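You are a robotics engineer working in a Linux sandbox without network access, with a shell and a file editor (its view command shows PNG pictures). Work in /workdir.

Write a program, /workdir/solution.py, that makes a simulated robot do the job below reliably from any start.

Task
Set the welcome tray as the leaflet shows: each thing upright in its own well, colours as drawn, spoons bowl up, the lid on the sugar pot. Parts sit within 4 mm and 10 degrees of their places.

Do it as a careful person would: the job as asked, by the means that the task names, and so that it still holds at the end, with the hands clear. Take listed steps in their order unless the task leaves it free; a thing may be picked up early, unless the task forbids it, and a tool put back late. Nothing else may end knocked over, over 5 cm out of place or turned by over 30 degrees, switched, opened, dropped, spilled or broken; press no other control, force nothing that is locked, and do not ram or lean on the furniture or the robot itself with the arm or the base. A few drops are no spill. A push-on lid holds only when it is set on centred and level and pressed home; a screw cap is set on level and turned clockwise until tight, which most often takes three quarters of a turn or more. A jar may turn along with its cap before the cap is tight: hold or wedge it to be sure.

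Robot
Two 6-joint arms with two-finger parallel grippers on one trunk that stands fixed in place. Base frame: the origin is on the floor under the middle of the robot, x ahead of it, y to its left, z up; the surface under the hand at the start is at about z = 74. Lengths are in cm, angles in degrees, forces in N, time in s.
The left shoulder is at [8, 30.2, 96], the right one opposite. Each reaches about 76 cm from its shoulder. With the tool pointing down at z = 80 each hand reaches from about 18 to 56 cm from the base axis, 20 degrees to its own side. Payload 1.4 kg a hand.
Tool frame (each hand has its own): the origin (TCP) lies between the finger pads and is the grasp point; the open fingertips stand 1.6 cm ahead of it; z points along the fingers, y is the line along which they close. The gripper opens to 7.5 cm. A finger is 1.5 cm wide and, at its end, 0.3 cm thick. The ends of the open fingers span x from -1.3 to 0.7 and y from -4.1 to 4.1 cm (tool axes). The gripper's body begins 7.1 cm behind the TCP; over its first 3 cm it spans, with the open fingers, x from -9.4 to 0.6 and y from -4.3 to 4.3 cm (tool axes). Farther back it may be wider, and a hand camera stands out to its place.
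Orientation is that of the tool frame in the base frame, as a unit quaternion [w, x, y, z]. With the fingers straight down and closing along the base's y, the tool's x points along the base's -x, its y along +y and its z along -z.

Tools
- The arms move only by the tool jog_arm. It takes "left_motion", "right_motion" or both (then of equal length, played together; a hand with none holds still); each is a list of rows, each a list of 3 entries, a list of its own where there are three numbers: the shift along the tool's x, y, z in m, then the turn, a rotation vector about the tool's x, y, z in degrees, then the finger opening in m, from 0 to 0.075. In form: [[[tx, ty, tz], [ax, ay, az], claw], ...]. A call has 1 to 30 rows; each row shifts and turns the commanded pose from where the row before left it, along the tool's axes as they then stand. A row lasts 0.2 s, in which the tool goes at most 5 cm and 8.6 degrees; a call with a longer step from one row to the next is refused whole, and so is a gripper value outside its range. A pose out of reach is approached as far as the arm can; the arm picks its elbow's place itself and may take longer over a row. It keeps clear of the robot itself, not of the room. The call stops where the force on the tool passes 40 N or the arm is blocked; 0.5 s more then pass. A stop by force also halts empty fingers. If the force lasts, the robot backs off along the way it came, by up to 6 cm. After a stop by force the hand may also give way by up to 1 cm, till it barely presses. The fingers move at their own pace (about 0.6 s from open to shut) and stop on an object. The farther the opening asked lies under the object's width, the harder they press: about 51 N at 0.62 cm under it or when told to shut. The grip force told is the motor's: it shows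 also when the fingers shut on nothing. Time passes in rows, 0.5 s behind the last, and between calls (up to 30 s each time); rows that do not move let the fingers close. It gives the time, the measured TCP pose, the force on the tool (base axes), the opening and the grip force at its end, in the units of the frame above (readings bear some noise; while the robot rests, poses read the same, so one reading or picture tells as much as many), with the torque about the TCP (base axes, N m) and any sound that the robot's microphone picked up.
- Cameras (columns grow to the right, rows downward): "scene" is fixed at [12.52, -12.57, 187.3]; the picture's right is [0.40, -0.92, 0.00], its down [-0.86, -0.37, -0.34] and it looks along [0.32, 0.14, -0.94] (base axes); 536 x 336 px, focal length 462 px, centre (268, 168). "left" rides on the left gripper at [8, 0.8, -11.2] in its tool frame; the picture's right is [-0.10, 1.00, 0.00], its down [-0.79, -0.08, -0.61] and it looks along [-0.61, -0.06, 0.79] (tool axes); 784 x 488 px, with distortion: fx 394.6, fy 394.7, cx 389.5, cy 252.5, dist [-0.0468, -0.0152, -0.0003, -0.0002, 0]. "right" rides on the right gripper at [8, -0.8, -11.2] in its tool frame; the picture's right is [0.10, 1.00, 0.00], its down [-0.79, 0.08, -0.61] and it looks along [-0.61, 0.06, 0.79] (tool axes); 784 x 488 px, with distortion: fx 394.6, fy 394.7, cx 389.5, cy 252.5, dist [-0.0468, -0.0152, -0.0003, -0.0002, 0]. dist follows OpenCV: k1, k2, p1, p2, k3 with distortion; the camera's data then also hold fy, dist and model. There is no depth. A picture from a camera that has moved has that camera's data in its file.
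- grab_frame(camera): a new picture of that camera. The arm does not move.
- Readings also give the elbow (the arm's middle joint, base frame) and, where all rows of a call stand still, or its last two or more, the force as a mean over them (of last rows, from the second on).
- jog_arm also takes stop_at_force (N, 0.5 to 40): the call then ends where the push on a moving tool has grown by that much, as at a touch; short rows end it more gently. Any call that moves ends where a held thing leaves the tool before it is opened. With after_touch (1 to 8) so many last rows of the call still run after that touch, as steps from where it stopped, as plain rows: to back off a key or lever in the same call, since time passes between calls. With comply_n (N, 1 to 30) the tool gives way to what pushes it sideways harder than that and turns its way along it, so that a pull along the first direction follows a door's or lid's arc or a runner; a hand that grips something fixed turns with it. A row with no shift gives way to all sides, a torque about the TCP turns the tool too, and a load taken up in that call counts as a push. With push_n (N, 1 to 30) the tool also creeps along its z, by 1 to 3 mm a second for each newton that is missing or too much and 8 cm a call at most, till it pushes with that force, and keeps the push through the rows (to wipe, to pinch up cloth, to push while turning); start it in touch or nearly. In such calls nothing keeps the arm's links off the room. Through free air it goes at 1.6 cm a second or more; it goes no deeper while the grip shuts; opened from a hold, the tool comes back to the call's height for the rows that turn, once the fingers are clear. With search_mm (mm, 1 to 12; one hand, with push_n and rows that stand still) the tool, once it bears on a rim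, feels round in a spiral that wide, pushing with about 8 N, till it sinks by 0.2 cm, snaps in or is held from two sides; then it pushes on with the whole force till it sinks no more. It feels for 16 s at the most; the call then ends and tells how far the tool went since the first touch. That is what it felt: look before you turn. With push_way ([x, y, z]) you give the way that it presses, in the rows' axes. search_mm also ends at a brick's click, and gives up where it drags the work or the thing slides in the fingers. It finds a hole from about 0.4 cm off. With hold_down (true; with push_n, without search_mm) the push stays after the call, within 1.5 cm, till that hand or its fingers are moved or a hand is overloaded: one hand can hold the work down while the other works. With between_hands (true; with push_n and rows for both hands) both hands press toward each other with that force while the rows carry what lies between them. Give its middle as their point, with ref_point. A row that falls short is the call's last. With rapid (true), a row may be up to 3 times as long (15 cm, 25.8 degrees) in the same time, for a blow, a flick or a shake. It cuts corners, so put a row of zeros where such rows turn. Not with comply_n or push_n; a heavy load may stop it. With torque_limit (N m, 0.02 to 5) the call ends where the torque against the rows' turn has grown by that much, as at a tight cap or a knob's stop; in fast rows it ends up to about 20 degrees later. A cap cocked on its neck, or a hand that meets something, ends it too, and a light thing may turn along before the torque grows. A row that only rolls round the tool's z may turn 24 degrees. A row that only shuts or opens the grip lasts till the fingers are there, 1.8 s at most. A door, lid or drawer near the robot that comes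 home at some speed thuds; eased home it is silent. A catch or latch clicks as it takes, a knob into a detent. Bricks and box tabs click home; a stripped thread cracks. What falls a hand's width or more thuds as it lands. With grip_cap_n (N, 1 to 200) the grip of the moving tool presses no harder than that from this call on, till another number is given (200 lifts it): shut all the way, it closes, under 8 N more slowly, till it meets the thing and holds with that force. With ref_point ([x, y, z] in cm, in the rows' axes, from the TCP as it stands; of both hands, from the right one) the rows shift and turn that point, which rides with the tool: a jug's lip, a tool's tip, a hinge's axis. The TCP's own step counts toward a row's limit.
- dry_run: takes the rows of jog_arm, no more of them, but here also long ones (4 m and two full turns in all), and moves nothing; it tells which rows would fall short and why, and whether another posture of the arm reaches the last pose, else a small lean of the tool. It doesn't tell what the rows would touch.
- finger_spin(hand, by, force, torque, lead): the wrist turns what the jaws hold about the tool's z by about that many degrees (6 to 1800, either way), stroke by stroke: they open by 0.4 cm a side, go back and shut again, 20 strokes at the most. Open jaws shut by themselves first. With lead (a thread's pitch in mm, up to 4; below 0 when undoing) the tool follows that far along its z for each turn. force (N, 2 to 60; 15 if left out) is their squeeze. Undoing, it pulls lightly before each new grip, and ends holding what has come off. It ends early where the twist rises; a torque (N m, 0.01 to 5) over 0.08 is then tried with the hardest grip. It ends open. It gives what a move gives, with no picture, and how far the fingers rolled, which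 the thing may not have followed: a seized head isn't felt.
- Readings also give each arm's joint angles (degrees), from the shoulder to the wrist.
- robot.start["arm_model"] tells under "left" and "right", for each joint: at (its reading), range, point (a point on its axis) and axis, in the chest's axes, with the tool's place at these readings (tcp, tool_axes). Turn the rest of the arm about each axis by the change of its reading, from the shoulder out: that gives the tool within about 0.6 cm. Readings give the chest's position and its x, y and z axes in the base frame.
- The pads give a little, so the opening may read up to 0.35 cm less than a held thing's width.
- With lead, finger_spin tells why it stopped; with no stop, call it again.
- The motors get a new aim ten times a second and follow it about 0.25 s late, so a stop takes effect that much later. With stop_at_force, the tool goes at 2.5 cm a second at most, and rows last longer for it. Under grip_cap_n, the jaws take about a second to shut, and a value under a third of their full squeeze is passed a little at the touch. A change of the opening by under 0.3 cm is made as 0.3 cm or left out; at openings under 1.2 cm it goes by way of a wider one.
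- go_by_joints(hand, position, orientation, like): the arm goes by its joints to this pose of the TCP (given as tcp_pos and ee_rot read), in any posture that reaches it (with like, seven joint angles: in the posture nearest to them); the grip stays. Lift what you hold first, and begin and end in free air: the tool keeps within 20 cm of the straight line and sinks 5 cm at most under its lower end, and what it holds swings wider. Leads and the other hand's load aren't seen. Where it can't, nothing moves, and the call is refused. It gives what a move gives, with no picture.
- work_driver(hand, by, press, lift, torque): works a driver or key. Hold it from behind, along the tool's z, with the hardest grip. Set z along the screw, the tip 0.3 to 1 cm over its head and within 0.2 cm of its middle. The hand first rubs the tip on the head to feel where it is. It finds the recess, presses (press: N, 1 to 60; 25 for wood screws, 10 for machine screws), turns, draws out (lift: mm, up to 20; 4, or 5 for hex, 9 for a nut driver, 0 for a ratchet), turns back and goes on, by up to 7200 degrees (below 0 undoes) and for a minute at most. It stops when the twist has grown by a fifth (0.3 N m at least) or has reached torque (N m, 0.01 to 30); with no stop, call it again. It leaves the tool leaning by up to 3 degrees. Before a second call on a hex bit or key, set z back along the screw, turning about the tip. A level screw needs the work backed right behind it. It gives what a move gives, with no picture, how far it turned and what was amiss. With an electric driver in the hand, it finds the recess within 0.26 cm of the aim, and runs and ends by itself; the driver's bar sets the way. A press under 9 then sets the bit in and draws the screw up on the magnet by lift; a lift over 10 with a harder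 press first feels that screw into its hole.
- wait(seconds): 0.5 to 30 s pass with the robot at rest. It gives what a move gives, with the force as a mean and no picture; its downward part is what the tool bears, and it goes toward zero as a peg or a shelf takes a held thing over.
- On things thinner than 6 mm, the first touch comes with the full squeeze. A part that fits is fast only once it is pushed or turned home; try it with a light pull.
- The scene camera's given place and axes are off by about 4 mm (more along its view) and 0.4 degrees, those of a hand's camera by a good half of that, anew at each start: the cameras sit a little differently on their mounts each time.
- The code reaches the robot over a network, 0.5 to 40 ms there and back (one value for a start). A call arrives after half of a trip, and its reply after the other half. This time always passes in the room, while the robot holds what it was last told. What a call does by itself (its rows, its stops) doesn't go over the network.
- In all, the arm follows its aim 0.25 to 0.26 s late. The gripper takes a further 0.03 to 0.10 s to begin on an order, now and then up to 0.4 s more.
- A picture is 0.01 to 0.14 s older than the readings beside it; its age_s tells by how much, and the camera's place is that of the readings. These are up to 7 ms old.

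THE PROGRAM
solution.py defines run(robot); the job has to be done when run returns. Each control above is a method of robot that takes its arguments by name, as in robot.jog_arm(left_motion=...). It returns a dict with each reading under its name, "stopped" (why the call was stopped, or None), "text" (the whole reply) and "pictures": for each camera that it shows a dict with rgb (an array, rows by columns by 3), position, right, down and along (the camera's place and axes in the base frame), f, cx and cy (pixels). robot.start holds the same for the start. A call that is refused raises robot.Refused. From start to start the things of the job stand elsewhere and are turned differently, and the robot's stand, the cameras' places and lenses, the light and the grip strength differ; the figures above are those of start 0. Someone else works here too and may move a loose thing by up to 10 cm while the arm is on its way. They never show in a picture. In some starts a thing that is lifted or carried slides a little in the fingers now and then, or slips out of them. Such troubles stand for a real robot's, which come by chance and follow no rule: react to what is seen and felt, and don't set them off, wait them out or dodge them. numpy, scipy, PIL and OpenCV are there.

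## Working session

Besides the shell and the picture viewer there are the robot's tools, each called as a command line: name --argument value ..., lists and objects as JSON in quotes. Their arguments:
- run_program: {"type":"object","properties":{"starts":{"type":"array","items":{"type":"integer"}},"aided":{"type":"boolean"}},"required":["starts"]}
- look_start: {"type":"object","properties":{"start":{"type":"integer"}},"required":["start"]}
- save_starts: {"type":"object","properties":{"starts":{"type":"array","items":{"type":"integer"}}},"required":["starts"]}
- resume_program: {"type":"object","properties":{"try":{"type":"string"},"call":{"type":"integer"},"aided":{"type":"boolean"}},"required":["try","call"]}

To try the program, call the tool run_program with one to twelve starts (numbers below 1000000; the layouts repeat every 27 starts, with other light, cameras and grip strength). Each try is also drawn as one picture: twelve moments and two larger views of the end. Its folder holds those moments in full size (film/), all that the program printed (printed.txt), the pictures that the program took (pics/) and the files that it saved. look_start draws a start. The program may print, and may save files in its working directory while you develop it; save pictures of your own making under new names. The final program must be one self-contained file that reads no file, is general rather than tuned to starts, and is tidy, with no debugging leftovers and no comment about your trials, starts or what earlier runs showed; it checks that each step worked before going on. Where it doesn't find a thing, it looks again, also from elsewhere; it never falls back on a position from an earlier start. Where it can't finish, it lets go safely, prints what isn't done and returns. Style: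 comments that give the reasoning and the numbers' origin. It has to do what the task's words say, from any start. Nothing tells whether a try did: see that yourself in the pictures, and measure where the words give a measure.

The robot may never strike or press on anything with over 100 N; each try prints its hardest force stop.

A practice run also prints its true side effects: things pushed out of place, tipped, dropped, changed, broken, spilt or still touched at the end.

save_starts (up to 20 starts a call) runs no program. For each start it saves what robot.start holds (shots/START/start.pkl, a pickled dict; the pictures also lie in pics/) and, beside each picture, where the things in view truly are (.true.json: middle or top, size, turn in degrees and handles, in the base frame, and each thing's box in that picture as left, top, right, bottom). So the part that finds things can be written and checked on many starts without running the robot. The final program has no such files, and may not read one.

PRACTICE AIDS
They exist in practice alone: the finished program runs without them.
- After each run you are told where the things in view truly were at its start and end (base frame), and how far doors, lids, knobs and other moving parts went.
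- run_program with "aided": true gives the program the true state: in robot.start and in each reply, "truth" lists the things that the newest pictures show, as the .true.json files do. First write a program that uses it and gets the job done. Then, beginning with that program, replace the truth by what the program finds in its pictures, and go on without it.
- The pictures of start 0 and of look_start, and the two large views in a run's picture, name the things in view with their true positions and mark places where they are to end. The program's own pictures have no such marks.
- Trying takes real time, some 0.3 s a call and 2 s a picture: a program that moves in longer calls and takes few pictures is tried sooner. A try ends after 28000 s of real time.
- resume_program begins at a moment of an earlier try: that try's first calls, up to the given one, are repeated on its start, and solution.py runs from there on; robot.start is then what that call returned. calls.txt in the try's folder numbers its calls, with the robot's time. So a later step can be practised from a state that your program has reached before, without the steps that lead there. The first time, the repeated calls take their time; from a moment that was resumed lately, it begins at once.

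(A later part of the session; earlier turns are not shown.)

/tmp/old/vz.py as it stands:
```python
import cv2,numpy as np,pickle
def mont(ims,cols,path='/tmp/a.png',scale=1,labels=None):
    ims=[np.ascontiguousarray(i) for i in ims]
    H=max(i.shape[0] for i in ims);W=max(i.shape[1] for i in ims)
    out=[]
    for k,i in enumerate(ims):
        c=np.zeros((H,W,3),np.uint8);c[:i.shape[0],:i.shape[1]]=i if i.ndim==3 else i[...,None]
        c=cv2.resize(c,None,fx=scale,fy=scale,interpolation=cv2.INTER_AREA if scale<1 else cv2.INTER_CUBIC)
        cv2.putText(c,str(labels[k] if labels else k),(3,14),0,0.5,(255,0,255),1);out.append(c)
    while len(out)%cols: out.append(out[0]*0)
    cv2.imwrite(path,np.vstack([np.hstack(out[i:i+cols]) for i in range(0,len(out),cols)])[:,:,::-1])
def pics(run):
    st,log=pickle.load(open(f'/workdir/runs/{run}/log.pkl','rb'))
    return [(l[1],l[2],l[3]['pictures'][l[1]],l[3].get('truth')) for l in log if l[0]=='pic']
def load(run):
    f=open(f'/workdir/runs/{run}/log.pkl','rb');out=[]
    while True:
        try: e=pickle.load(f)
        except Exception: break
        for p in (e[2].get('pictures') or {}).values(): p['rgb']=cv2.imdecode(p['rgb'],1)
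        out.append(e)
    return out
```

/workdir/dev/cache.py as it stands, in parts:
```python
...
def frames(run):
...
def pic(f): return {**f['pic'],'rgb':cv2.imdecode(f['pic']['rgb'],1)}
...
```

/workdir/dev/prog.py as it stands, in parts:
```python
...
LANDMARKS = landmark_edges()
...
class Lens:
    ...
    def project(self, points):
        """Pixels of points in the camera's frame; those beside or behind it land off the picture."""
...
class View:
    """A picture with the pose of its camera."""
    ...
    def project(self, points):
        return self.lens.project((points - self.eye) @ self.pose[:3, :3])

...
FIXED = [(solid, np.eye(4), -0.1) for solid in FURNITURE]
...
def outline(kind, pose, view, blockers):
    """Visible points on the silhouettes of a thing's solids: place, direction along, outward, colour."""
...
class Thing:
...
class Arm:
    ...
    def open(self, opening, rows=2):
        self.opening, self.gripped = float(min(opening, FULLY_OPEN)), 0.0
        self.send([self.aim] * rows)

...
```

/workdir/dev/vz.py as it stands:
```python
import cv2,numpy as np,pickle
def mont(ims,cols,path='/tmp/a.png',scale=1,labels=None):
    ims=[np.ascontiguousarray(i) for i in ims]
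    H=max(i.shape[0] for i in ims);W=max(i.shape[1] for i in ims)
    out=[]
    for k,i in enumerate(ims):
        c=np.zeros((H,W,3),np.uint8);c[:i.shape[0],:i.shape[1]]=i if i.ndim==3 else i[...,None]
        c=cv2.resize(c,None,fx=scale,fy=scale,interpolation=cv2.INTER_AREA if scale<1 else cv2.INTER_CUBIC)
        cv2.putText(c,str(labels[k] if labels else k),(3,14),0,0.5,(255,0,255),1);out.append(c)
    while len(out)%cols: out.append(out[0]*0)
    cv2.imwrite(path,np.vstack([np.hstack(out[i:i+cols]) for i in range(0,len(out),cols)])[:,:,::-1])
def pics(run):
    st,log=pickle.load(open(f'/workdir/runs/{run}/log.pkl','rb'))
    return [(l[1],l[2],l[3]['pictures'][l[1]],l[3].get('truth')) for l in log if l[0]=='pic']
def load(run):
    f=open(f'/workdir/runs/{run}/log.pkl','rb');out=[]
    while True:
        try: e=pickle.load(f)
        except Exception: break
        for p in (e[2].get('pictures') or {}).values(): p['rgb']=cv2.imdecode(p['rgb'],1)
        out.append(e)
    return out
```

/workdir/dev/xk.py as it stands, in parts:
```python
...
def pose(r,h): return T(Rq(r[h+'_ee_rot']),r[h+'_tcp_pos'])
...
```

```bash
cd /workdir; cat src/50_arm.py
```

```text
# ------------------------------------------------------------------------------------- an arm

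class Calibration:
    """Kalman filter for how an arm's true pose differs from what its motors read."""

    # Standard deviations beforehand, sized to the errors of some millimetres and 2 to 6 degrees.
    OFFSET, SAG, PLAY, FOOT, MOUNT, DRIFT = (slice(*s) for s in ((0, 6), (6, 12), (12, 18), (18, 24), (24, 30), (30, 36)))
    SIGMA = np.r_[1.2, 0.8, 0.8, 2.0, 2.0, 2.5,         # zero of each joint
                  0.01, 0.1, 0.1, 0.25, 0.25, 0.1,      # sag, in degrees per N m of the arm's weight
                  [0.07] * 6,                           # backlash
                  0.8, 0.8, 0.4, 0.5, 0.6, 0.6,         # the arm's foot against the tray
                  [0.25] * 3, [0.25] * 3,               # the camera on the hand
                  [0.04] * 3, [0.07] * 3]               # the rest, which changes with the posture

    def __init__(self, foot):
        self.nominal_foot = foot
        self.state = np.zeros(len(self.SIGMA))
        self.doubt = np.diag(self.SIGMA ** 2)
        self.sightings = 0

    @property
    def foot(self):
        return nudge(self.nominal_foot, self.state[self.FOOT])

    @property
    def mount_error(self):
        return nudge(np.eye(4), self.state[self.MOUNT])

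    @staticmethod
    def axes(frames):
        return np.stack([f[..., :3, k] for f, k in zip(frames, (2, 1, 1, 1, 2, 0))], -2)

    def weight_torques(self, frames):
        """Of the links' rough masses (kg) on each joint, in N m."""
        joints = np.stack([f[..., :3, 3] for f in frames[:6]], -2)
        hand = frames[5][..., :3, 3] + 6 * frames[5][..., :3, 0]
        loads = (((joints[..., 1, :] + joints[..., 2, :]) / 2, 1.5, 2), ((joints[..., 2, :] + joints[..., 3, :]) / 2, 1.0, 3),
                 (joints[..., 4, :], 0.5, 4), (hand, 1.0, 6))
        moment = sum(np.cross(at[..., None, :] - joints, -0.0981 * mass * Z) * (np.arange(6) < borne_by)[:, None]
                     for at, mass, borne_by in loads)
        return (moment * self.axes(frames)).sum(-1)

    def joint_error(self, q, play=0.0):
        s = self.state
        return s[self.OFFSET] + s[self.SAG] * self.weight_torques(forward(q)) + s[self.PLAY] * play

    def predict(self, q, play, mount):
        """The camera's pose at the joint readings q, and its derivative by the state."""
        frames = [self.foot @ f for f in forward(q + self.joint_error(q, play))]
        tool = frames[6]
        camera = nudge(tool @ self.mount_error @ mount, self.state[self.DRIFT])
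        eye = camera[:3, 3]
        joints = np.array([np.r_[np.cross(axis, eye - f[:3, 3]) * np.radians(1), axis]
                           for f, axis in zip(frames, self.axes(frames))]).T
        return camera, np.hstack([joints, joints * self.weight_torques(frames), joints * play, lever(eye - self.foot[:3, 3]),
                                  lever(eye - tool[:3, 3]) @ np.kron(np.eye(2), tool[:3, :3]), np.eye(6)])

    def moved(self, by):
        """What was learnt about the drift fades over some 30 degrees of joint travel."""
        keep = np.ones(len(self.state))
        keep[self.DRIFT] = np.exp(-np.linalg.norm(by) / 30)
        self.state *= keep
        self.doubt = self.doubt * np.outer(keep, keep) + np.diag(self.SIGMA ** 2 * (1 - keep ** 2))

    def learn(self, slope, step, information):
        """Takes in a fit that moved the camera by `step` from the prediction."""
        # No picture is trusted beyond 0.2 mm and 0.04 degrees; the first ones less, as the
        # derivatives are still taken some degrees away from the truth.
        floor = spread(0.02, 0.04) * (100 if self.sightings < 2 else 1)
        before = slope @ self.doubt @ slope.T
        pull = (information + inv(before)) @ step
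        gain = self.doubt @ slope.T @ inv(np.eye(6) + information @ (before + floor))
        self.state = self.state + gain @ pull
        self.doubt = self.doubt - gain @ information @ slope @ self.doubt
        self.doubt = (self.doubt + self.doubt.T) / 2
        self.sightings += 1


SQUEEZE = 20.0          # N; light cartons bear it.  The spoon and the card get twice that, lest they swivel.
# Friction leaves each joint about so many degrees short of its aim.
LAG = np.array([0.06, 0.33, 0.1, 0.14, 0.16, 0.08])


class Arm:
    """One arm.  `joints`, `tool` and all targets are true values; only `read` and `aim` are the motors'."""

    def __init__(self, robot, name, base):
        self.robot, self.name = robot, name
        self.foot_in_base = shift(6, 30 * SIDE[name], 96)
        self.calibration = Calibration(base @ self.foot_in_base)
        self.play = np.zeros(6)
        self.reply = robot.start
        self.read = self.aim = self.to_joints(self.reading())
        self.dragged = self.aim             # where friction alone would have left the joints
        self.width = self.opening = min(robot.start[name + "_width"], FULLY_OPEN)
        picture = robot.start["pictures"][name]
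        self.lens = Lens(picture)
        self.given_mount = inv(self.reading()) @ camera_pose(picture)
        self.mount = self.given_mount       # the camera's true pose on the fingers' frame
        self.mat_rgb = None
        self.load = None                    # the thing in the hand
        self.hold = None                    # its pose in the tool's frame
        self.gripped = 0.0                  # the opening at which it is held; 0 once it has slipped out
        self.parked = False
        self.other = None                   # the other arm

    def reading(self):
        w, x, y, z = self.reply[self.name + "_ee_rot"]
        m = shift(*self.reply[self.name + "_tcp_pos"])
        m[:3, :3] = Rotation.from_quat([x, y, z, w]).as_matrix()
        return m

    def to_joints(self, tool_in_base):
        return inverse(inv(self.foot_in_base) @ tool_in_base)

    def note(self, read):
        """Takes a new joint reading.  Backlash changes sides within 0.3 degrees of travel."""
        if np.isfinite(read).all():
            self.play = np.clip(self.play + (read - self.read) / 0.3, -1, 1)
            self.calibration.moved(read - self.read)
            self.read = read

    @property
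    def flange(self):
        """From the end of the kinematic chain to the fingers' frame."""
        return self.calibration.mount_error @ self.given_mount @ inv(self.mount)

    @property
    def tool(self):
        return self.calibration.predict(self.read, self.play, self.given_mount)[0] @ inv(self.mount)

    @property
    def joints(self):
        return self.read + self.calibration.joint_error(self.read, self.play)

    def pose_at(self, q):
        return self.calibration.foot @ forward(q)[6] @ self.flange

    def solve(self, tools):
        return inverse(inv(self.calibration.foot) @ tools @ inv(self.flange))

    @property
    def stops(self):
        """The joints' lowest and highest angles; the true ones and the readings both have to keep within the ranges."""
        offset = self.calibration.state[Calibration.OFFSET]
        return JOINT_LOW + np.maximum(offset, 0), JOINT_HIGH + np.minimum(offset, 0)

    def slack(self, q):
        """Degrees to the nearest joint stop; -inf beyond reach."""
        low, high = self.stops
        return np.nan_to_num(np.minimum(q - low, high - q).min(-1), nan=-np.inf)

    def within_reach(self, column):
        """Joint angles for column coordinates; the wrist is drawn in and tilted where it has to be."""
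        low, high = self.stops
        column, reach = np.array(column), np.hypot(*to_column(low + 1)[1:3])
        column[..., 1] = np.minimum(column[..., 1], np.sqrt(np.maximum(reach ** 2 - column[..., 2] ** 2, 0)))
        q = from_column(column)
        q[..., 3] = np.clip(q[..., 3], low[3] + 1, high[3] - 1)
        return q

    def raised(self, q, by):
        return self.within_reach(to_column(q) + (0, 0, by, 0, 0, 0))

    def for_motors(self, q):
        return q - self.calibration.joint_error(q, self.play)

    def rows(self, aims):
        tools = forward(np.vstack([self.aim, aims]))[6]
        steps = inv(tools[:-1]) @ tools[1:]
        spins = Rotation.from_matrix(steps[:, :3, :3]).as_rotvec(degrees=True)
        return {self.name + "_motion": [[(s[:3, 3] / 100).tolist(), r.tolist(), self.opening / 100]
                                        for s, r in zip(steps, spins)]}

    def send(self, aims, **options):
        """Plays motor aims, one a row; raises Trouble if the arm was stopped or has lost its load."""
        self.parked, aims = False, np.array(aims)
        for _ in range(12):
            try:
                self.reply = self.robot.jog_arm(**self.rows(aims[:30]), **options)
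            except self.robot.Refused as refusal:
                raise Trouble(f"the {self.name} arm refuses: {refusal}") from refusal
            self.width, stopped = self.reply[self.name + "_width"], self.reply["stopped"] or ""
            self.dragged = functools.reduce(lambda q, aim: np.clip(q, aim - LAG, aim + LAG), aims[:30], self.read)
            self.note(self.to_joints(self.reading()))
            self.aim = self.read if stopped else aims[:30][-1]
            # The robot also says so when a thing only shifts, as the card does when it snaps into line.
            gone = "left the tool" in stopped
            least = 0.04 if self.gripped < 1 else self.gripped - 0.6 if gone else 0.3
            if self.gripped and self.width < least:
                self.gripped = 0.0
                raise Trouble(f"the {self.load.name} slipped out of the fingers")
            if gone:
                aims = self.paced(aims[np.linalg.norm(aims - self.read, axis=1).argmin():], 1.0)
            elif stopped:
                raise Trouble(f"the {self.name} arm {stopped}")
            elif not len(aims := aims[30:]):
                return
        raise Trouble(f"the {self.name} arm keeps stopping")

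    def trim(self, most):
        """After a move through free air, half of the miss is put down to sag and drift, which last."""
        miss = np.clip(between(*forward([self.dragged, self.read])[6]), -most, most)
        aim = inverse(nudge(forward(self.aim)[6], miss - np.clip(miss / 2, -0.25, 0.25)))
        self.aim = aim if np.isfinite(aim).all() else self.aim

    def paced(self, aims, pace):
        """Rows along a dense path of motor aims, of `pace` cm or 7.5 degrees at most.

        They start gently and end more gently still, so that the soft arm comes to rest without swinging.
        """
        aims = np.vstack([self.aim, aims])
        tools = forward(aims)[6]
        steps = inv(tools[:-1]) @ tools[1:]
        spin = np.degrees(Rotation.from_matrix(steps[:, :3, :3]).magnitude())
        time = np.r_[0, np.cumsum(np.maximum(np.linalg.norm(steps[:, :3, 3], axis=1) / pace, spin / 7.5) + 1e-6)]
        for count in itertools.count(2):
            k = np.arange(count)
            ticks = np.cumsum(np.minimum(np.minimum((k + 1) / 2.5, ((count - k) / 3.5) ** 1.5), 1))
            if ticks[-1] >= time[-1]:
                ticks = np.r_[ticks / ticks[-1], 1] * time[-1]
                return np.stack([np.interp(ticks, time, column) for column in aims.T], 1)

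    def follow(self, path, pace=4.0):
        """Travels along a dense path of joint angles."""
        self.send(self.paced(self.for_motors(path), pace))
        # Sag explains a centimetre; beyond that the controller has held the arm back.
        if np.linalg.norm(forward(self.aim)[6][:3, 3] - forward(self.read)[6][:3, 3]) > 2:
            self.aim = self.read
            raise Trouble(f"the {self.name} arm fell short")
        self.trim(np.inf)

    def rise(self, by):
        self.follow(np.linspace(self.joints, self.raised(self.joints, by), 8), 2.0)

    def travel_to(self, poses):
        """By how much the motors have to turn for the tool to go from where it is to these poses."""
        path = self.solve(np.array([self.tool, *poses]))
        if self.slack(path[1:]).min() < -4 or not np.isfinite(path).all():
            raise Trouble(f"the {self.name} arm does not reach there")
        return self.for_motors(path[1:]) - self.for_motors(path[0])

    def glide(self, target, pace=1.2, touching=False):
        """Moves the tool straight to a pose near by, leading each joint by its lag.

        Against something in the way it presses with about 0.5 N for each millimetre left to go.
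        """
        here, times = self.tool, np.linspace(0, 1, 7)[1:]
        path = self.read + self.travel_to([nudge(here, t * between(here, target)) for t in times])
        lead = LAG * np.clip((path[-1] - self.read) / 0.05, -1, 1)
        push = self.aim - np.clip(self.aim, self.read - LAG, self.read + LAG)
        self.send(self.paced(path + lead + np.outer(1 - times, push), pace))
        if not touching:
            self.trim(0.5)

    def stir(self, radius):
        """Circles about the present aim, so that a thing pressed on a rim finds the opening."""
        angles = np.radians(np.arange(0, 481, 40))
        radii = radius * np.minimum(np.minimum(angles, angles[::-1]) / 1.2, 1)
        self.send(self.aim + self.travel_to(shift(radii * np.cos(angles), radii * np.sin(angles)) @ self.tool))

    def relax(self):
        """Takes off whatever push the arm exerts; friction keeps it where it is."""
        self.send(self.paced([self.read], 1.0))

    def open(self, opening, rows=2):
        self.opening, self.gripped = float(min(opening, FULLY_OPEN)), 0.0
        self.send([self.aim] * rows)

    def shut(self, force):
        self.opening = 0.0
        self.send([self.aim] * 4, grip_cap_n=force)

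    def allows(self, path):
        """Whether the controller, which keeps the arm off the robot itself, would follow this path."""
        aims = self.paced(self.for_motors(path), 2.5)
        aims = aims[np.unique(np.linspace(0, len(aims) - 1, 30).round().astype(int))]
        try:
            return "fall short" not in self.robot.dry_run(**self.rows(aims))["text"]
        except self.robot.Refused:
            return False

    def balls(self):
        """Balls that cover the hand and what it holds."""
        balls = hand_balls(max(self.width, self.opening))
        if self.load:
            points = apply(self.hold, self.load.kind.bumpers)
            balls = np.vstack([balls, np.c_[points, np.zeros(len(points))]])
        return balls

    def body(self, q):
        """The centres, in the tray's frame, and the radii of balls that cover the arm and its load in postures."""
        joints = [(self.calibration.foot @ frame)[..., :3, 3] for frame in forward(q)[1:5]]
        links = [np.linspace(a, b, 7, axis=-2) for a, b in zip(joints, joints[1:])]
        hand = self.balls()
        return np.concatenate([*links, apply(self.pose_at(q), hand[:, :3])], -2), np.r_[[5.0] * 21, hand[:, 3] + 0.6]

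    def bulk(self, q):
        """Those balls (x, y, z, radius) in one posture that hide more than the fingers do."""
        centres, radii = self.body(q)
        return np.c_[centres, radii][radii > 0.6]

    def apart(self, postures, others):
        """For each posture the least gap to the other arm in any of its postures."""
        (centres, radii), (far, sizes) = self.body(postures), self.other.body(others)
        return np.array([(cdist(own, far.reshape(-1, 3)) - radii[:, None] - np.tile(sizes, len(others))).min() for own in centres])

    def fingers(self):
        """The fingers as blockers."""
        tool = self.tool
        return [(Solid(corners), tool, 0.08) for corners in finger_pieces(self.width)]

    def look(self, blockers):
        """Takes a picture, finds the camera's true pose from it and improves the calibration."""
        picture = self.robot.grab_frame(camera=self.name)["pictures"][self.name]
        self.note(self.to_joints(camera_pose(picture) @ inv(self.given_mount)))
        cal, other = self.calibration, self.other
        guess, slope = cal.predict(self.read, self.play, self.given_mount)
        view = View(picture, guess)
        view.read, view.play = self.read, self.play
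        view.with_fingers = self.lens.free_mask(self.mount) & view.beside(
            (ball[:3] + ball[3] * SIGHTS[::5], 0) for ball in other.bulk(other.joints))
        view.free = view.with_fingers & self.lens.free_mask(self.mount, self.width) & view.beside(
            (apply(other.tool, corners), 0.2) for corners in finger_pieces(other.width))
        blockers = blockers + [(solid, arm.tool @ arm.hold, 0.4) for arm in (self, other) if arm.load for solid in arm.load.kind.solids]
        unsure = np.sqrt(np.trace((slope @ cal.doubt @ slope.T)[3:, 3:]))
        # Should the picture not fit, the arm may have been bent by a touch, or the mat been pushed.
        for tries, wider, pushed, least in ((60 if unsure > 2 else 8 if unsure > 0.6 else 1, 1, 0, 20), (12, 6, 0, 45), (40, 2, 1.2, 90)):
            doubt = cal.doubt.copy()
            doubt[cal.FOOT, cal.FOOT] += spread((pushed, pushed, 0), (0, 0, pushed))
            information, count, share = align(view, guess, wider * slope @ doubt @ slope.T, blockers, tries)
            # While the arm is uncalibrated, only a wide view of the wells rules out a false fit.
            if share > 0.5 and count > (120 if unsure > 2 else least):
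                cal.doubt = doubt
                cal.learn(slope, between(guess, view.pose), information)
                break
        view.pose = cal.predict(self.read, self.play, self.given_mount)[0]
        self.mat_rgb = view.classify(self.mat_rgb)
        return view

    def realign(self, view, blockers):
        """Sets the pose of an earlier view anew, with all that has been learnt since."""
        cal = copy.deepcopy(self.calibration)
        cal.moved(np.inf)
        guess, slope = cal.predict(view.read, view.play, self.given_mount)
        if align(view, guess, slope @ cal.doubt @ slope.T, blockers)[2] < 0.5:
            view.pose = guess
        self.mat_rgb = view.classify(self.mat_rgb)

    def find_fingers(self, views):
        """Fits the camera's place on the hand to the open fingers, which alone stay sharp in the views' mean."""
        mean = copy.copy(views[0])
        mean.rgb = np.mean([view.rgb for view in views], 0, dtype=np.float32)
        mean.free, mean.pose = self.lens.free_mask(), self.given_mount.copy()
        parts = []
        for side in (1, -1):
            corners = (FINGER_OUTLINE + self.width / 2 * Y) * (1, side, 1)
            for a, b, count in zip(corners, corners[1:], (14, 8, 3, 2, 10, 16)):
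                parts += [(a + (b - a) * (k + 0.5) / count, side * unit(b - a)) for k in range(count)]
        points, along = np.array(parts).transpose(1, 0, 2)
        outward = unit(np.cross(along, points - mean.eye))
        outward *= np.sign(outward[25, 2])          # point 25 is on a fingertip's end
        for span in narrowing(14) + [2.5] * 2:
            found, across, weight = mean.edges(points, along, outward, span, lambda c, *_: -c.sum(-1) / 1.7)
            miss, slope = mean.linearise(points, mean.eye, found, across)
            slope, w, firm = slope[:, :3], robust(miss, weight, span), np.eye(3) / 0.25 ** 2
            pull = slope.T * w @ miss + firm @ (self.given_mount[:3, 3] - mean.eye)
            mean.pose[:3, 3] += np.linalg.solve(slope.T * w @ slope + firm, pull)
        self.mount = mean.pose


def route(arm, start, end, room, balls, margin=1.5):
    """A dense path of joint angles between two postures that keeps clear of the room and the other arm, or None.

    The lowest path is preferred, since a thing that slips out of the fingers then falls least.
    """
    a, b = to_column(start), to_column(end)
    ends = arm.pose_at(np.array([start, end]))
    clear = np.minimum(room.clearance(ends, balls), margin) - 0.1
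    for rise, pull_in in ((0, 0), (2, 0), (4, 0), (6, 0), (8, 0), (11, 0), (8, 6), (12, 6), (15, 10), (18, 14), (-np.inf, 0)):
        first, last = a.copy(), b.copy()
        first[2], last[2] = np.maximum((a[2], b[2]), max(a[2], b[2]) + rise)
        t = np.linspace(0, 1, 36)[:, None]
        across = first + (last - first) * t - pull_in * np.sin(np.pi * t) * (0, 1, 0, 0, 0, 0)
        up, down = (np.linspace(*pair, 2 + int(abs(pair[0][2] - pair[1][2]))) for pair in ((a, first), (last, b)))
        path = arm.within_reach(np.vstack([up, across, down]))
        path[0], path[-1] = start, end
        if arm.slack(path[2:-2]).min() < min(0, *arm.slack(path[[0, -1]])) or not np.isfinite(path).all():
            continue
        # Near its ends a path may be as tight as they are.
        poses = arm.pose_at(path)
        aside = np.linalg.norm(poses[:, None, :2, 3] - ends[:, :2, 3], axis=-1) + abs(path[:, None, 5] - path[[0, -1], 5]) / 10
        if (room.clearance(poses, balls) >= np.minimum((clear + 0.5 * np.maximum(aside - 0.3, 0)).min(1), margin)).all():
            # The controller keeps the links apart, but not the fingers and the cameras.
            gaps = arm.apart(path, arm.other.joints[None])
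            if gaps.min() > min(gaps[0] - 0.3, margin):
                return path
    return None
```

```bash
cd /workdir/runs; ls; cat ../dev/cs.py; awk '/===== card/{f=1} f&&/PUT/{exit} f' 034_start18/log.txt | cut -c1-160; cat ../src/20_world.py | sed -n 1,110p
```

```text
002_start1
004_start0
005_start11
005_start2
006_start2
007_start2
008_start0
009_start0
010_start0
011_start1
011_start12
011_start13
011_start15
011_start16
011_start17
011_start19
011_start3
011_start4
011_start6
011_start7
011_start9
012_start0
012_start2
012_start5
013_start2
014_start0
015_start0
016_start0
016_start2
016_start5
017_start14
017_start8
017_start9
018_start14
018_start6
018_start8
018_start9
019_start0
019_start6
020_start0
020_start14
020_start9
021_start14
021_start2
021_start6
021_start9
022_start14
022_start2
022_start5
023_start2
023_start6
024_start6
024_start8
024_start9
025_start2
025_start8
026_start2
026_start8
027_start8
028_start8
029_start8
030_start8
031_start8
032_start8
033_start0
033_start12
033_start14
033_start26
034_start15
034_start17
034_start18
034_start7
# cs.py [RUN]: compact card summary
import sys,re,glob
r=sys.argv[1];d=f'/workdir/runs/{r}' if 'start' in r else sorted(glob.glob(f'/workdir/runs/*_start{r}'))[-1]
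num=lambda s:[float(x) for x in re.findall(r'-?\d+\.?\d*(?:e-?\d+)?',s)]
out=[];mode=None;incard=False
for l in open(d+'/log.txt'):
    n=l[:4].strip();s=re.sub(' +',' ',l[4:].strip())
    if s.startswith('PICK'): incard=s.startswith('PICK card')
    if not incard: continue
    if s.startswith('PICK'): out.append(f'\n{n} PICK {s.split("] ")[1].split(" w")[0]} {s.split("] ")[-1]}');mode='pick';z0=None
    elif s.startswith('shut'): out.append(f' S{num(s)[0]:.0f}:{num(s)[1]},{num(s)[2]:.0f}')
    elif s.startswith('PUT'): out.append(f'\n   {n} PUT {s.split("] ")[1].split(" [")[0]}:');mode='put'
    elif s.startswith('cc aim'):
        v=num(s)
        if mode=='pick':
            z0=z0 or v[2]-.8;out.append(f' {v[5]-z0:.1f}')
        elif v[6]<.5 and v[2]<0: out.append(f' {v[3]:.2f}/{v[5]:.2f}'+(f'/y{v[4]:.1f}' if abs(v[1])>1.5 else ''))
        elif v[6]>=.5: out.append(' F')
    elif s.startswith('cc seen'): v=num(s);out.append(f' see({v[0]:.2f},{v[1]:.2f},{v[2]:.2f})')
    elif s.startswith('load'): v=num(s);out.append(f' [{"SLID " if "SLID" in s else ""}s{v[0]} dz{v[4]}]')
    elif s.startswith(('slotfit','DOWN','PRINT','confirm card')): out.append('\n      '+s[:90])
print(''.join(out))
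 369 ===== card cpu 110
 371 PICK card right [  8.94 -36.76  80.76] lean 0 w0.2 site [ 0.   0.  10.1] [ -17.   58.  -41.   57.    5. -106.]
 374   pic 87 right 2/0.06 d0.00,0.00 18/0.56 d0.19,0.24 29/0.94 d0.50,0.01
 377   pic 88 right 1/0.03 d0.02,0.02 17/0.61 d0.17,0.21 27/0.96 d0.45,0.02
 378    glide [-0.5  -0.06 -0.04] miss [ 0.13 -0.02  0.47] 0.4 
 379    glide [ 0.21  0.02 -1.5 ] miss [ 0.16 -0.08  0.47] 0.8 
 380    glide [ 0.09  0.08 -1.23] miss [0.11 0.01 0.  ] 0.5 
 381   shut (20.0,) 0.38 21.2
 382   shut (36.0,) 0.38 31.1
 383    glide [ 0.41 -0.03  0.8 ] miss [-0.45 -0.04 -0.69] 0.9 [ 11.65 -36.79  76.18]
 384    glide [1.44 0.04 1.2 ] miss [-1.36  0.1  -1.23] 3.8 [ 11.66 -36.61  76.13]
 385    glide [ 2.33 -0.1   1.64] miss [-2.28  0.11 -1.6 ] 5.9 [ 11.76 -36.61  76.19]
 386    glide [ 3.24 -0.11  2.13] miss [-3.18  0.13 -2.14] 8.5 [ 11.81 -36.56  76.18]
 387    glide [ 4.12 -0.13  2.66] miss [-3.93  0.12 -2.59] 10.4 [ 12.1  -36.55  76.28]
 388    glide [ 3.93 -0.12  3.06] miss [-3.92  0.11 -2.97] 10.4 [ 12.13 -36.51  76.37]
 389    glide [ 3.92 -0.11  3.46] miss [-3.8   0.09 -3.04] 10.1 [ 12.3  -36.56  76.81]
 390    glide [ 3.8  -0.09  3.46] miss [-3.54  0.05 -2.69] 9.3 [ 12.7  -36.6   77.62]
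 391    glide [ 3.54 -0.05  3.46] miss [-0.8  -0.27 -0.64] 1.6 [ 16.75 -37.03  80.99]
 392   shut (40.0,) 0.11 51.3
 396   witness dist 41 angle 62 slant 69 cpu 1.4


# ------------------------------------------------------------------------- the fixed furniture
# All of it is measured from pictures, in the tray's frame.

TABLE_Z, MAT_Z, TRAY_Z, RACK_Z = 74.0, 75.2, 77.4, 77.2
TRAY = ((-11.3, 11.3), (-18.0, 18.0))
MAT = ((-21.1, 11.0), (-42.9, 42.9))
RACK = ((7.4, 11.0), (-42.0, -20.5))
TABLE = ((-25.5, 14.0), (-57.0, 57.0))               # the part of it where things may lie
FURNITURE = [block(*TRAY, (MAT_Z, TRAY_Z)), block(*MAT, (TABLE_Z, MAT_Z)), block(*RACK, (MAT_Z, RACK_Z))]
CLOTHS = ((14.0, 40.0), (-60.0, -2.0), 79.5)         # the duster and the shirts behind the mat
LEAFLET = np.array([0.866, 0.0, -0.5, 25.3])         # it leans back by 30 degrees and stands behind this plane
LEAFLET_SPAN = (-3.0, 48.0)
PLATFORM = ((-9.0, 15.6), (-42.0, 42.0), 85.2)       # the arms' common foot plate, in the base frame

# The wells in the leaflet's order: x, y, depth, then the radius, or half the length along x and along y.
WELLS = {
    "blue tea": (6.05, 14.2, 1.6, 1.2, 2.4), "green tea": (6.05, 8.4, 1.6, 1.2, 2.4), "yellow tea": (6.05, 2.6, 1.6, 1.2, 2.4),
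    "shortbread 1": (6.05, -3.6, 1.6, 0.9, 1.6), "shortbread 2": (6.05, -8.0, 1.6, 0.9, 1.6), "milk": (6.05, -14.2, 1.6, 2.2),
    "card": (10.25, 2.0, 1.6, 0.16, 4.6),
    "red jam": (-0.75, 14.2, 1.4, 2.1), "orange jam": (-0.75, 8.0, 1.4, 2.1), "purple jam": (-0.75, 1.8, 1.4, 2.1),
    "pot": (-0.15, -5.4, 1.2, 2.7), "spoon 1": (-0.55, -11.4, 1.8, 0.2, 0.48), "spoon 2": (-0.55, -15.4, 1.8, 0.2, 0.48),
    "gold capsule 1": (-7.55, 15.2, 1.2, 1.63), "teal capsule 1": (-7.55, 10.2, 1.2, 1.63),
    "gold capsule 2": (-7.55, 5.2, 1.2, 1.63), "teal capsule 2": (-7.55, 0.2, 1.2, 1.63),
    "cup 1": (-7.35, -5.8, 1.2, 2.92), "cup 2": (-7.35, -14.0, 1.2, 2.92),
}
# The rack's slots, in which the spoons and the card stand at first.
SLOTS = {"spoon 3": (9.27, -22.75, 1.6, 0.2, 0.48), "spoon 4": (9.27, -27.55, 1.6, 0.2, 0.48), "card 2": (9.07, -36.75, 1.6, 0.16, 4.6)}
STEPS = [step for well in WELLS for step in ((well, "lid") if well == "pot" else (well,))]

# Where a thing stands when it is seated, and how deep below the rim.  The cups' handles point to
# the robot.  The lid's plug reaches 0.7 cm into the pot, which is 4 cm high.
SEATS = {name: (shift(x, y, rim - depth) @ turn(Z, 180 * ("cup" in name)), depth)
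         for holes, rim in ((WELLS, TRAY_Z), (SLOTS, RACK_Z)) for name, (x, y, depth, *_) in holes.items()}
SEATS["lid"] = (SEATS["pot"][0] @ shift(z=4.0 - 0.7), 0.7)


def sort_of(seat):
    return seat.rstrip(" 1234")


def inside(points, area, margin=0.0):
    (x0, x1), (y0, y1) = area[:2]
    x, y = points[..., 0], points[..., 1]
    return (x > x0 - margin) & (x < x1 + margin) & (y > y0 - margin) & (y < y1 + margin)


def height_maps():
    """The furniture's height for each millimetre of the table: with the holes closed, and open.

    The holes are made 2.5 mm wider all round, so that a roughly known thing still sinks in.
    """
    xs, ys = (np.arange(low + 0.05, high, 0.1) for low, high in TABLE)
    points = grid(xs, ys).reshape(len(xs), len(ys), 2)
    tops = np.select([inside(points, TRAY), inside(points, RACK), inside(points, MAT)], [TRAY_Z, RACK_Z, MAT_Z], TABLE_Z)
    floors = tops.copy()
    for x, y, depth, *size in [*WELLS.values(), *SLOTS.values()]:
        off = abs(points - (x, y))
        floors[((off - size).max(-1) if len(size) == 2 else np.linalg.norm(off, axis=-1) - size[0]) < 0.25] -= depth
    return tops, floors


TOPS, FLOORS = height_maps()


def ground_height(points, heights=FLOORS):
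    i, j = (np.clip((points[..., k] - TABLE[k][0]) * 10, 0, heights.shape[k] - 1).astype(int) for k in (0, 1))
    return heights[i, j]


def landmark_edges():
    """Points on the wells' rims and the furniture's outlines.

    A row holds the point, the outward direction, how the colour changes going inward, and when
    the point is on the outline: 0 always, 1 if its side faces the camera, -1 if it faces away.
    """
    # A change of hue alone is not mistaken for the edge of a shadow.
    darker, redder = unit(np.array([[-1.0, -1, -1], [1, -0.2, -0.8]]))
    rows = []

    def sides(xs, ys, heights, changes, pitch):
        corners = np.array([(xs[0], ys[0]), (xs[0], ys[1]), (xs[1], ys[1]), (xs[1], ys[0]), (xs[0], ys[0])])
        for a, b, outward, change in zip(corners, corners[1:], (-X, Y, X, -Y), changes):
            count = int(np.ceil(np.linalg.norm(b - a) / pitch))
            for t, (z, when) in itertools.product((np.arange(count) + 0.5) / count, heights):
                if change is not None:
                    rows.append(np.r_[a + (b - a) * t, z, outward, change, when])

    for x, y, _, *size in WELLS.values():
        if len(size) == 1:
            for a in np.linspace(0, 2 * np.pi, 28, endpoint=False):
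                outward = np.array([np.cos(a), np.sin(a), 0])
                rows.append(np.r_[(x, y, TRAY_Z) + size[0] * outward, outward, darker, 0])
        else:
            sides((x - size[0], x + size[0]), (y - size[1], y + size[1]), [(TRAY_Z, 0)], [darker] * 4, 0.6)
    sides(*TRAY, [(TRAY_Z, -1), (MAT_Z + 0.15, 1)], [redder, redder, darker, redder], 0.8)      # its shadow hides the foot
    sides(*MAT, [(MAT_Z, -1), (TABLE_Z, 1)], [-redder] * 4, 1.0)
    sides(*RACK, [(RACK_Z, -1), (MAT_Z + 0.15, 1)], [redder, redder, None, None], 1.0)
    return np.array(rows)


LANDMARKS = landmark_edges()


# ------------------------------------------------------------------------------------ the hand
# A finger as the cameras show it: at each z of the tool, the x of its back edge and its
# thickness.  Its front edge is straight.

FINGER = np.array([(1.6, -0.4, 0.3), (0.0, -1.75, 0.5), (-1.45, -2.7, 0.7), (-3.2, -3.8, 1.45), (-4.4, -6.3, 2.1),
```

```bash
cd /workdir/dev; export OMP_NUM_THREADS=1; python ov.py 034_start17 -101 -102 -103 -104
```

```text
(no output)
```

View /tmp/a.png

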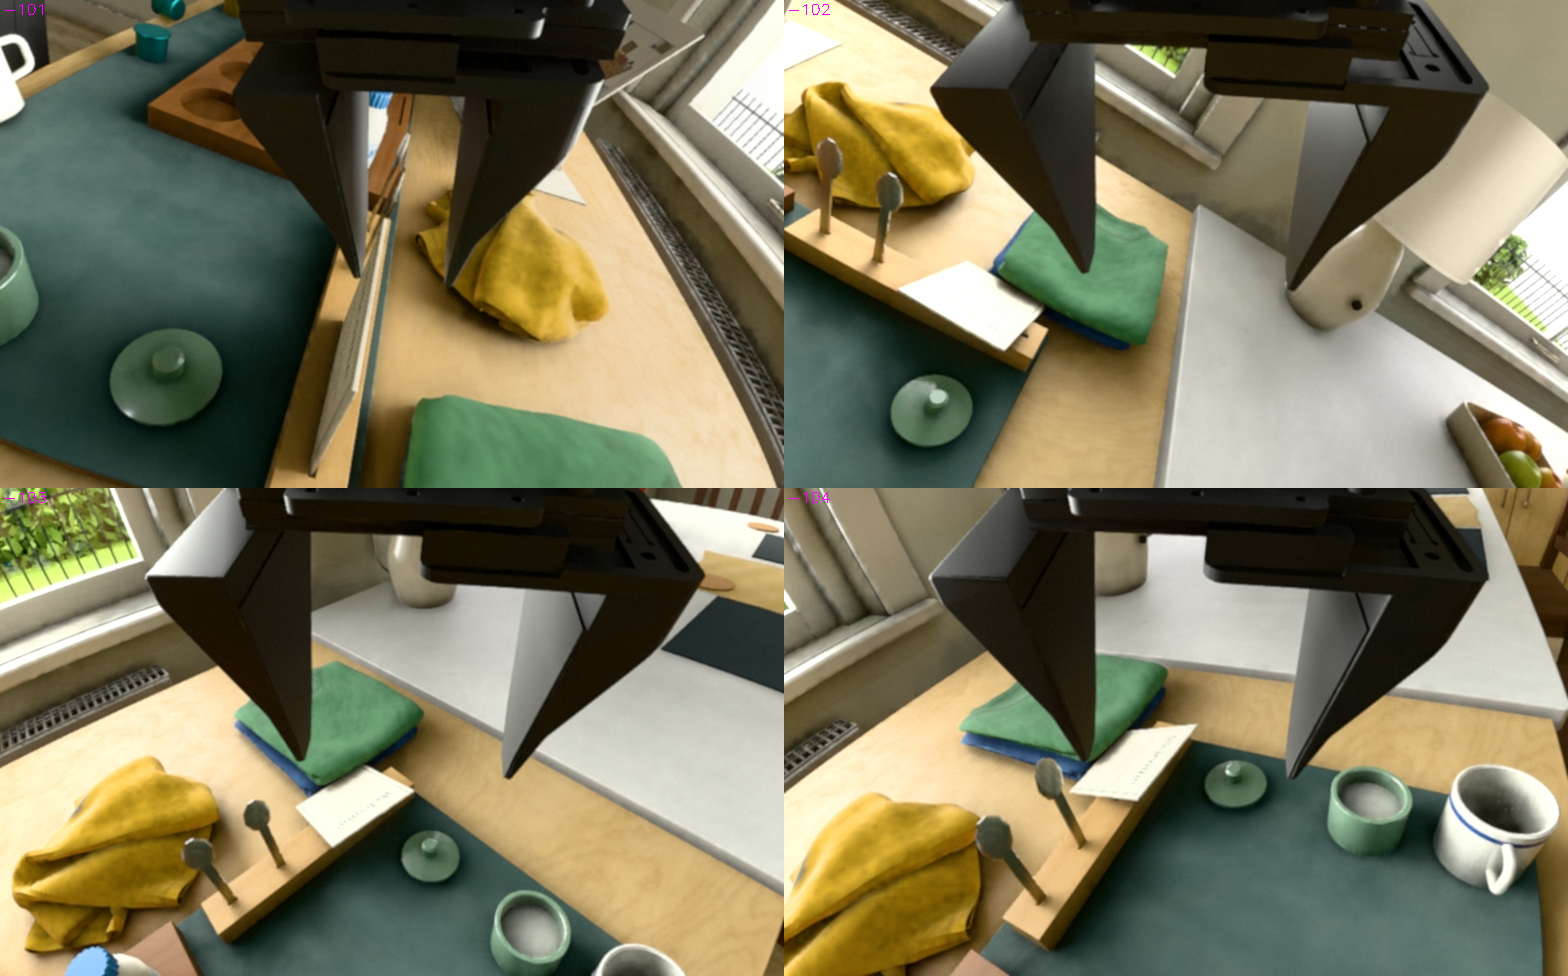

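```bash
cd /workdir/runs; awk '$1>=323 && $1<=420' 034_start7/log.txt | cut -c1-170 | sed 's/  */ /g'
```

```text
 323 ===== card cpu 101
 325 PICK card right [ 9.11 -36.77 80.8 ] lean 0 w0.2 site [ 0. 0. 10.1] [ -11. 49. -27. 70. -0. -102.]
 328 pic 81 right 47/0.46 d0.03,0.04 56/0.53 d0.08,0.19
 331 pic 82 right 34/0.42 d0.01,0.02 43/0.54 d0.09,0.25 42/0.55 d0.26,0.02
 332 glide [ 0.02 -0.17 -0.23] miss [0.07 0.09 0.12] 0.1 
 333 glide [-0.07 -0.09 -1.31] miss [-0.16 0.04 -0.25] 0.4 
 334 glide [ 0.16 -0.04 -0.55] miss [ 0.03 -0.04 0.3 ] 0.2 
 335 glide [-0.03 0.04 -0.3 ] miss [ 0.05 -0.01 0.11] 0.2 
 336 shut (20.0,) 0.14 22.6
 337 glide [-0.05 -0. 0.8 ] miss [ 0.07 -0.03 -0.11] 0.3 [ 9.27 -36.81 76.12]
 338 glide [-0.07 0.03 0.8 ] miss [ 0.08 0.03 -0.12] 0.2 [ 9.27 -36.76 76.8 ]
 339 glide [-0.08 -0.03 0.8 ] miss [ 0.08 -0.02 -0.08] 0.2 [ 9.27 -36.8 77.52]
 340 glide [-0.08 0.02 0.8 ] miss [ 0.01 0.02 -0.13] 0.3 [ 9.22 -36.75 78.19]
 341 shut (40.0,) 0.1 31.6
 345 witness dist 41 angle 60 slant 68 cpu 1.5
 345 PUT [10.25 2. 75.8 ] 1.6 lean 18 [ 35. 55. -38. 58. -10. -56.]
 346 glide [-1.6 -0.74 0.09] miss [ 0.04 -0.08 -0.21] 0.6 [10.75 2.18 79.17]
 347 pic 83 right 211/0.90 d0.04,0.08
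 348 pic 84 left 188/0.77 d0.03,0.13
 348 load s0.88 w0.1 dh [-0.12 0. -0.08 -0.05 -0.15 0.02] foot [10.79 2.4 79.34] 
 349 glide [-0.08 -0.09 -0.65] miss [-0.01 -0.1 0.01] 0.2 [10.68 2.23 78.7 ]
 350 glide [ 0.01 0.1 -0.41] miss [0.05 0.12 0.11] 0.4 [10.75 2.57 78.41]
 351 glide [-0.05 -0.12 -1.11] miss [-0.09 0.05 0.42] 0.2 [10.61 2.44 77.72]
 352 glide [ 0.09 -0.05 -0.6 ] miss [-0.07 0.02 0.59] 0.2 [10.66 2.41 77.71]
 353 glide [-0.78 -0.02 -0.46] miss [0.48 0.06 0.31] 1.4 [10.02 2.42 77.48]
 354 glide [-0.3 -0.06 -0.66] miss [ 0.21 -0.02 0.26] 0.5 [10.26 2.44 77.18]
 355 glide [-0.21 0.02 -0.62] miss [ 0.17 -0.03 0.53] 0.6 [10.3 2.38 77.1 ]
 356 glide [-0.08 -2.37 -0.18] miss [0.09 1.53 0.37] 2.8 [10.29 2. 77.35]
 357 glide [ 0.11 0.27 -0.69] miss [-0.02 0.18 0.56] 1.1 [10.27 2.17 77.15]
 358 pic 85 right 171/0.79 d0.04,0.07
 359 pic 86 left 178/0.76 d0.01,0.03
 359 load s0.86 w0.14 dh [-0.02 0.05 -0.09 -0.47 -0.15 -0.19] foot [10.25 2.25 77.32] 
 360 glide [0. 0. 2.18] miss [ 0.01 -0.1 -0.13] 0.2 [10.25 2.13 79.36]
 361 glide [0.37 0.48 0.05] miss [ 0.01 -0.2 -0.03] 0.4 [10.67 2.25 79.37]
 362 pic 87 right 208/0.89 d0.04,0.05
 363 pic 88 left 192/0.77 d0.01,0.03
 363 load s0.86 w0.1 dh [ 0.1 -0.04 -0.02 0.52 0.27 -0.08] foot [10.84 2.13 79.41] 
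 364 glide [-0.07 0.27 -0.7 ] miss [0.08 0.01 0.23] 0.3 [10.83 2.41 78.94]
 365 glide [-0.08 -0.01 -0.63] miss [ 0.01 0. -0.03] 0.1 [10.69 2.36 78.26]
 366 glide [-0.01 -0. -0.97] miss [0.14 0.06 0.51] 0.4 [10.91 2.42 77.82]
 367 glide [-0.14 -0.06 -0.58] miss [0.11 0.01 0.54] 0.5 [10.89 2.39 77.79]
 368 glide [-0.73 -0.01 -0.44] miss [0.67 0.07 0.5 ] 2.0 [10.55 2.4 77.78]
 369 glide [-0.19 -0.07 -0.63] miss [-0.09 -0.08 0.05] 0.7 [10.35 2.23 77.21]
 370 glide [ 0.09 0.08 -0.61] miss [-0.12 -0.06 0.58] 0.6 [10.42 2.21 77.2 ]
 371 glide [-0.21 -2.34 -0.17] miss [0.01 1.59 0.29] 2.4 [10.34 1.95 77.43]
 372 glide [ 0.19 0.21 -0.66] miss [-0.06 0.2 0.58] 1.1 [10.33 2.17 77.27]
 373 pic 89 right 192/0.87 d0.03,0.06
 374 pic 90 left 179/0.76 d0.01,0.02
 374 load s0.87 w0.14 dh [-0.09 0.05 0.05 -0.47 -0.15 0.03] foot [10.32 2.32 77.28] 
 375 glide [0. 0. 2.21] miss [-0.02 -0.05 -0.32] 0.5 [10.3 2.19 79.17]
 376 glide [0.32 0.34 0.23] miss [-0.03 0.02 -0.05] 0.3 [10.64 2.35 79.34]
 377 pic 91 right 205/0.88 d0.04,0.05
 378 pic 92 left 193/0.78 d0.01,0.02
 378 load s0.87 w0.1 dh [ 0.08 -0.04 -0.03 0.44 0.2 -0.25] foot [10.79 2.27 79.4 ] 
 379 glide [-0.01 0.04 -0.69] miss [-0.04 -0.05 -0. ] 0.4 [10.7 2.3 78.7]
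 380 glide [ 0.04 0.05 -0.4 ] miss [ 0.02 -0.01 -0.09] 0.4 [10.69 2.31 78.19]
 381 glide [-0.02 0.01 -0.91] miss [-0. 0.06 0.54] 0.3 [10.73 2.45 77.85]
 382 glide [ 0. -0.06 -0.6 ] miss [0.01 0.04 0.54] 0.3 [10.76 2.43 77.8 ]
 383 glide [-0.77 -0.04 -0.46] miss [0.5 0.13 0.36] 1.2 [10.11 2.52 77.61]
 384 glide [-0.34 -0.13 -0.67] miss [0.21 0.15 0.19] 0.4 [10.34 2.58 77.23]
 385 glide [-0.21 -0.15 -0.61] miss [0.19 0.15 0.59] 0.4 [10.34 2.57 77.21]
 386 glide [-0.14 -2.55 -0.2 ] miss [0.07 1.7 0.38] 3.0 [10.31 2.2 77.47]
 387 glide [ 0.13 0.1 -0.7 ] miss [-0.02 0.22 0.56] 1.2 [10.34 2.22 77.25]
 388 pic 93 right 193/0.87 d0.03,0.06
 389 pic 94 left 178/0.76 d0.01,0.01
 389 load s0.87 w0.14 dh [-0.07 0.03 0.01 -0.42 -0.11 0.27] foot [10.33 2.35 77.32] 
 390 glide [0. 0. 2.18] miss [ 0.06 0.05 -0.03] 0.2 [10.39 2.43 79.48]
 391 glide [ 0.26 0.22 -0.05] miss [0.01 0.2 0.08] 0.2 [10.72 2.56 79.47]
 392 pic 95 right 230/0.96 d0.04,0.05
 393 pic 96 left 193/0.78 d0.01,0.02
 393 load s0.86 w0.1 dh [ 0.05 -0.04 0.01 0.39 0.18 -0.06] foot [10.88 2.5 79.53] 
 394 glide [-0.07 -0.15 -0.81] miss [-0.12 -0.06 -0.26] 0.3 [10.56 2.26 78.43]
 395 glide [ 0.12 0.06 -0.14] miss [-0.01 -0.01 0.16] 0.1 [10.69 2.35 78.45]
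 396 glide [ 0.01 0.01 -1.16] miss [0.02 0.1 0.47] 0.2 [10.75 2.49 77.77]
 397 glide [-0.02 -0.1 -0.6 ] miss [0.01 0.08 0.6 ] 0.4 [10.77 2.47 77.78]
 398 glide [-0.75 -0.08 -0.45] miss [0.38 0.18 0.43] 1.6 [10.07 2.6 77.69]
 399 glide [-0.26 -0.18 -0.67] miss [0.16 0.17 0.14] 0.6 [10.29 2.63 77.24]
 400 glide [-0.16 -0.17 -0.61] miss [0.18 0.1 0.53] 0.6 [10.35 2.48 77.16]
 401 glide [-0.09 -2.5 -0.18] miss [0.02 1.76 0.39] 2.9 [10.29 2.24 77.45]
 402 glide [ 0.18 0.04 -0.69] miss [-0.01 0.37 0.58] 1.3 [10.36 2.39 77.27]
 403 pic 97 right 182/0.80 d0.06,0.10
 404 pic 98 left 179/0.76 d0.01,0.01
 404 load s0.89 w0.14 dh [-0.09 0.03 0.02 -0.43 -0.11 0.14] foot [10.32 2.56 77.32] 
 405 glide [0. 0. 2.2] miss [ 0.05 -0.02 -0.01] 0.3 [10.39 2.5 79.51]
 406 glide [ 0.29 0.14 -0.08] miss [0.02 0.09 0.06] 0.3 [10.76 2.5 79.47]
 407 pic 99 right 220/0.92 d0.04,0.05
 408 pic 100 left 192/0.77 d0.01,0.02
 408 load s0.86 w0.1 dh [ 0.13 -0.04 -0.03 0.5 0.14 -0.12] foot [10.92 2.37 79.53] 
 409 glide [-0.07 0.02 -0.8 ] miss [ 0.03 -0.06 0.02] 0.2 [10.72 2.3 78.71]
 410 glide [-0.03 0.06 -0.42] miss [0.02 0. 0.33] 0.2 [10.71 2.36 78.62]
 411 glide [-0.02 -0. -1.33] miss [-0. -0.03 0.49] 0.2 [10.71 2.33 77.79]
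 412 glide [ 0. 0.03 -0.59] miss [-0.02 -0. 0.58] 0.2 [10.69 2.36 77.78]
 413 glide [-0.79 0. -0.45] miss [0.78 0.08 0.45] 2.3 [10.53 2.44 77.74]
 414 glide [-0.15 -0.08 -0.63] miss [-0.1 -0.06 0.03] 0.4 [10.38 2.27 77.17]
 415 glide [ 0.1 0.06 -0.6 ] miss [-0.13 -0.05 0.56] 0.2 [10.39 2.28 77.14]
 416 glide [-0.2 -2.35 -0.19] miss [0.05 1.57 0.37] 2.9 [10.36 2.05 77.43]
 417 glide [ 0.15 0.23 -0.69] miss [-0.05 0.21 0.57] 1.1 [10.39 2.18 77.25]
 418 pic 101 right 194/0.87 d0.04,0.08
 419 pic 102 left 174/0.74 d0.01,0.01
 419 load s0.88 w0.14 dh [-0.1 0.05 0.01 -0.59 -0.02 0.09] foot [10.35 2.37 77.3 ] 
 420 glide [0. 0. 2.19] miss [ 0.02 0. -0.39] 0.2 [10.35 2.38 79.1 ]
```

```bash
cd /workdir/dev; export OMP_NUM_THREADS=1; cat > /tmp/v1.py <<'E'
import sys
from prog import *
import vz
from cache import frames,pic
F=frames(sys.argv[1]);ims=[];lab=[]
import pickle,glob
L=pickle.load(open('/workdir/runs/'+sys.argv[1]+'/log.pkl','rb'))
for k in map(int,sys.argv[2:]):
    f=F[k];v=View(pic(f),f['pose'])
    T=[Thing(a,p) for a,p,_ in f['things']];card=[t for t in T if t.name=='card'][0]
    for tgt,R in (((10.25,-2.5,77.6),2.2),((10.25,6.5,78),2.2),((10.25,2,81),8)):
        tgt=np.array(tgt);n=480
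        u=v.project(tgt);k2=n/2/(R*v.lens.focal[0]/((tgt-v.eye)@v.pose[:3,2]));o=np.array([n,n])/2
        im=cv2.warpAffine(v.rgb,np.array([[k2,0,o[0]-k2*u[0]],[0,k2,o[1]-k2*u[1]]]),(n,n),flags=cv2.INTER_CUBIC)
        for p in (v.project(outline(card.kind,card.pose,v,FIXED)[0])-u)*k2+o: cv2.circle(im,tuple(int(round(x)) for x in p),1,(255,0,255),-1)
        P=LANDMARKS[LANDMARKS[:,9]==0,:3]
        for p in (v.project(P)-u)*k2+o: cv2.circle(im,tuple(int(round(x)) for x in p),1,(0,255,255),-1)
        ims.append(im[::-1,::-1]);lab.append(str(k))
vz.mont(ims,3,labels=lab)
E
PYTHONPATH=.:$PYTHONPATH python /tmp/v1.py 034_start7 97 98; cat cache.py
```

```text
# cache.py RUN: per-picture cache of a run (png-encoded) for quick access
import sys,pickle,os,glob,cv2
def rundir(r):
    return r if 'start' in r else sorted(glob.glob(f'/workdir/runs/*_start{r}'))[-1].split('/')[-1]
def frames(run):
    run=rundir(run);p=f'/workdir/data/r{run}.pkl'
    if os.path.exists(p): return pickle.load(open(p,'rb'))
    f=open(f'/workdir/runs/{run}/log.pkl','rb');out={};last=None
    while True:
        try: name,kw,r=pickle.load(f)
        except Exception: break
        if name=='grab_frame': pic=list(r['pictures'].values())[0];tr=r.get('truth');cam=kw['camera']
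        if name in('jog_arm','start'): last=r
        if name=='note' and kw['kind']=='state':
            if kw['pose'] is not None: out[kw['pic']]=dict(pose=kw['pose'],truth=tr,cam=cam,pic=pic,first=kw['things'],extra=kw.get('extra'),width=last[cam+'_width'])
            if kw['pic'] in out: out[kw['pic']]['things']=kw['things']
    return out
def pic(f): return {**f['pic'],'rgb':cv2.imdecode(f['pic']['rgb'],1)}
def view(f,P):
    import numpy as np
    v=P.View(pic(f),f['pose']);e=f['extra']
    v.free,v.with_fingers=(np.unpackbits(e[k])[:488*784].reshape(488,784)>0 for k in('free','wf'))
    v.classify(e['arms'][f['cam']]['mat']);return v
```

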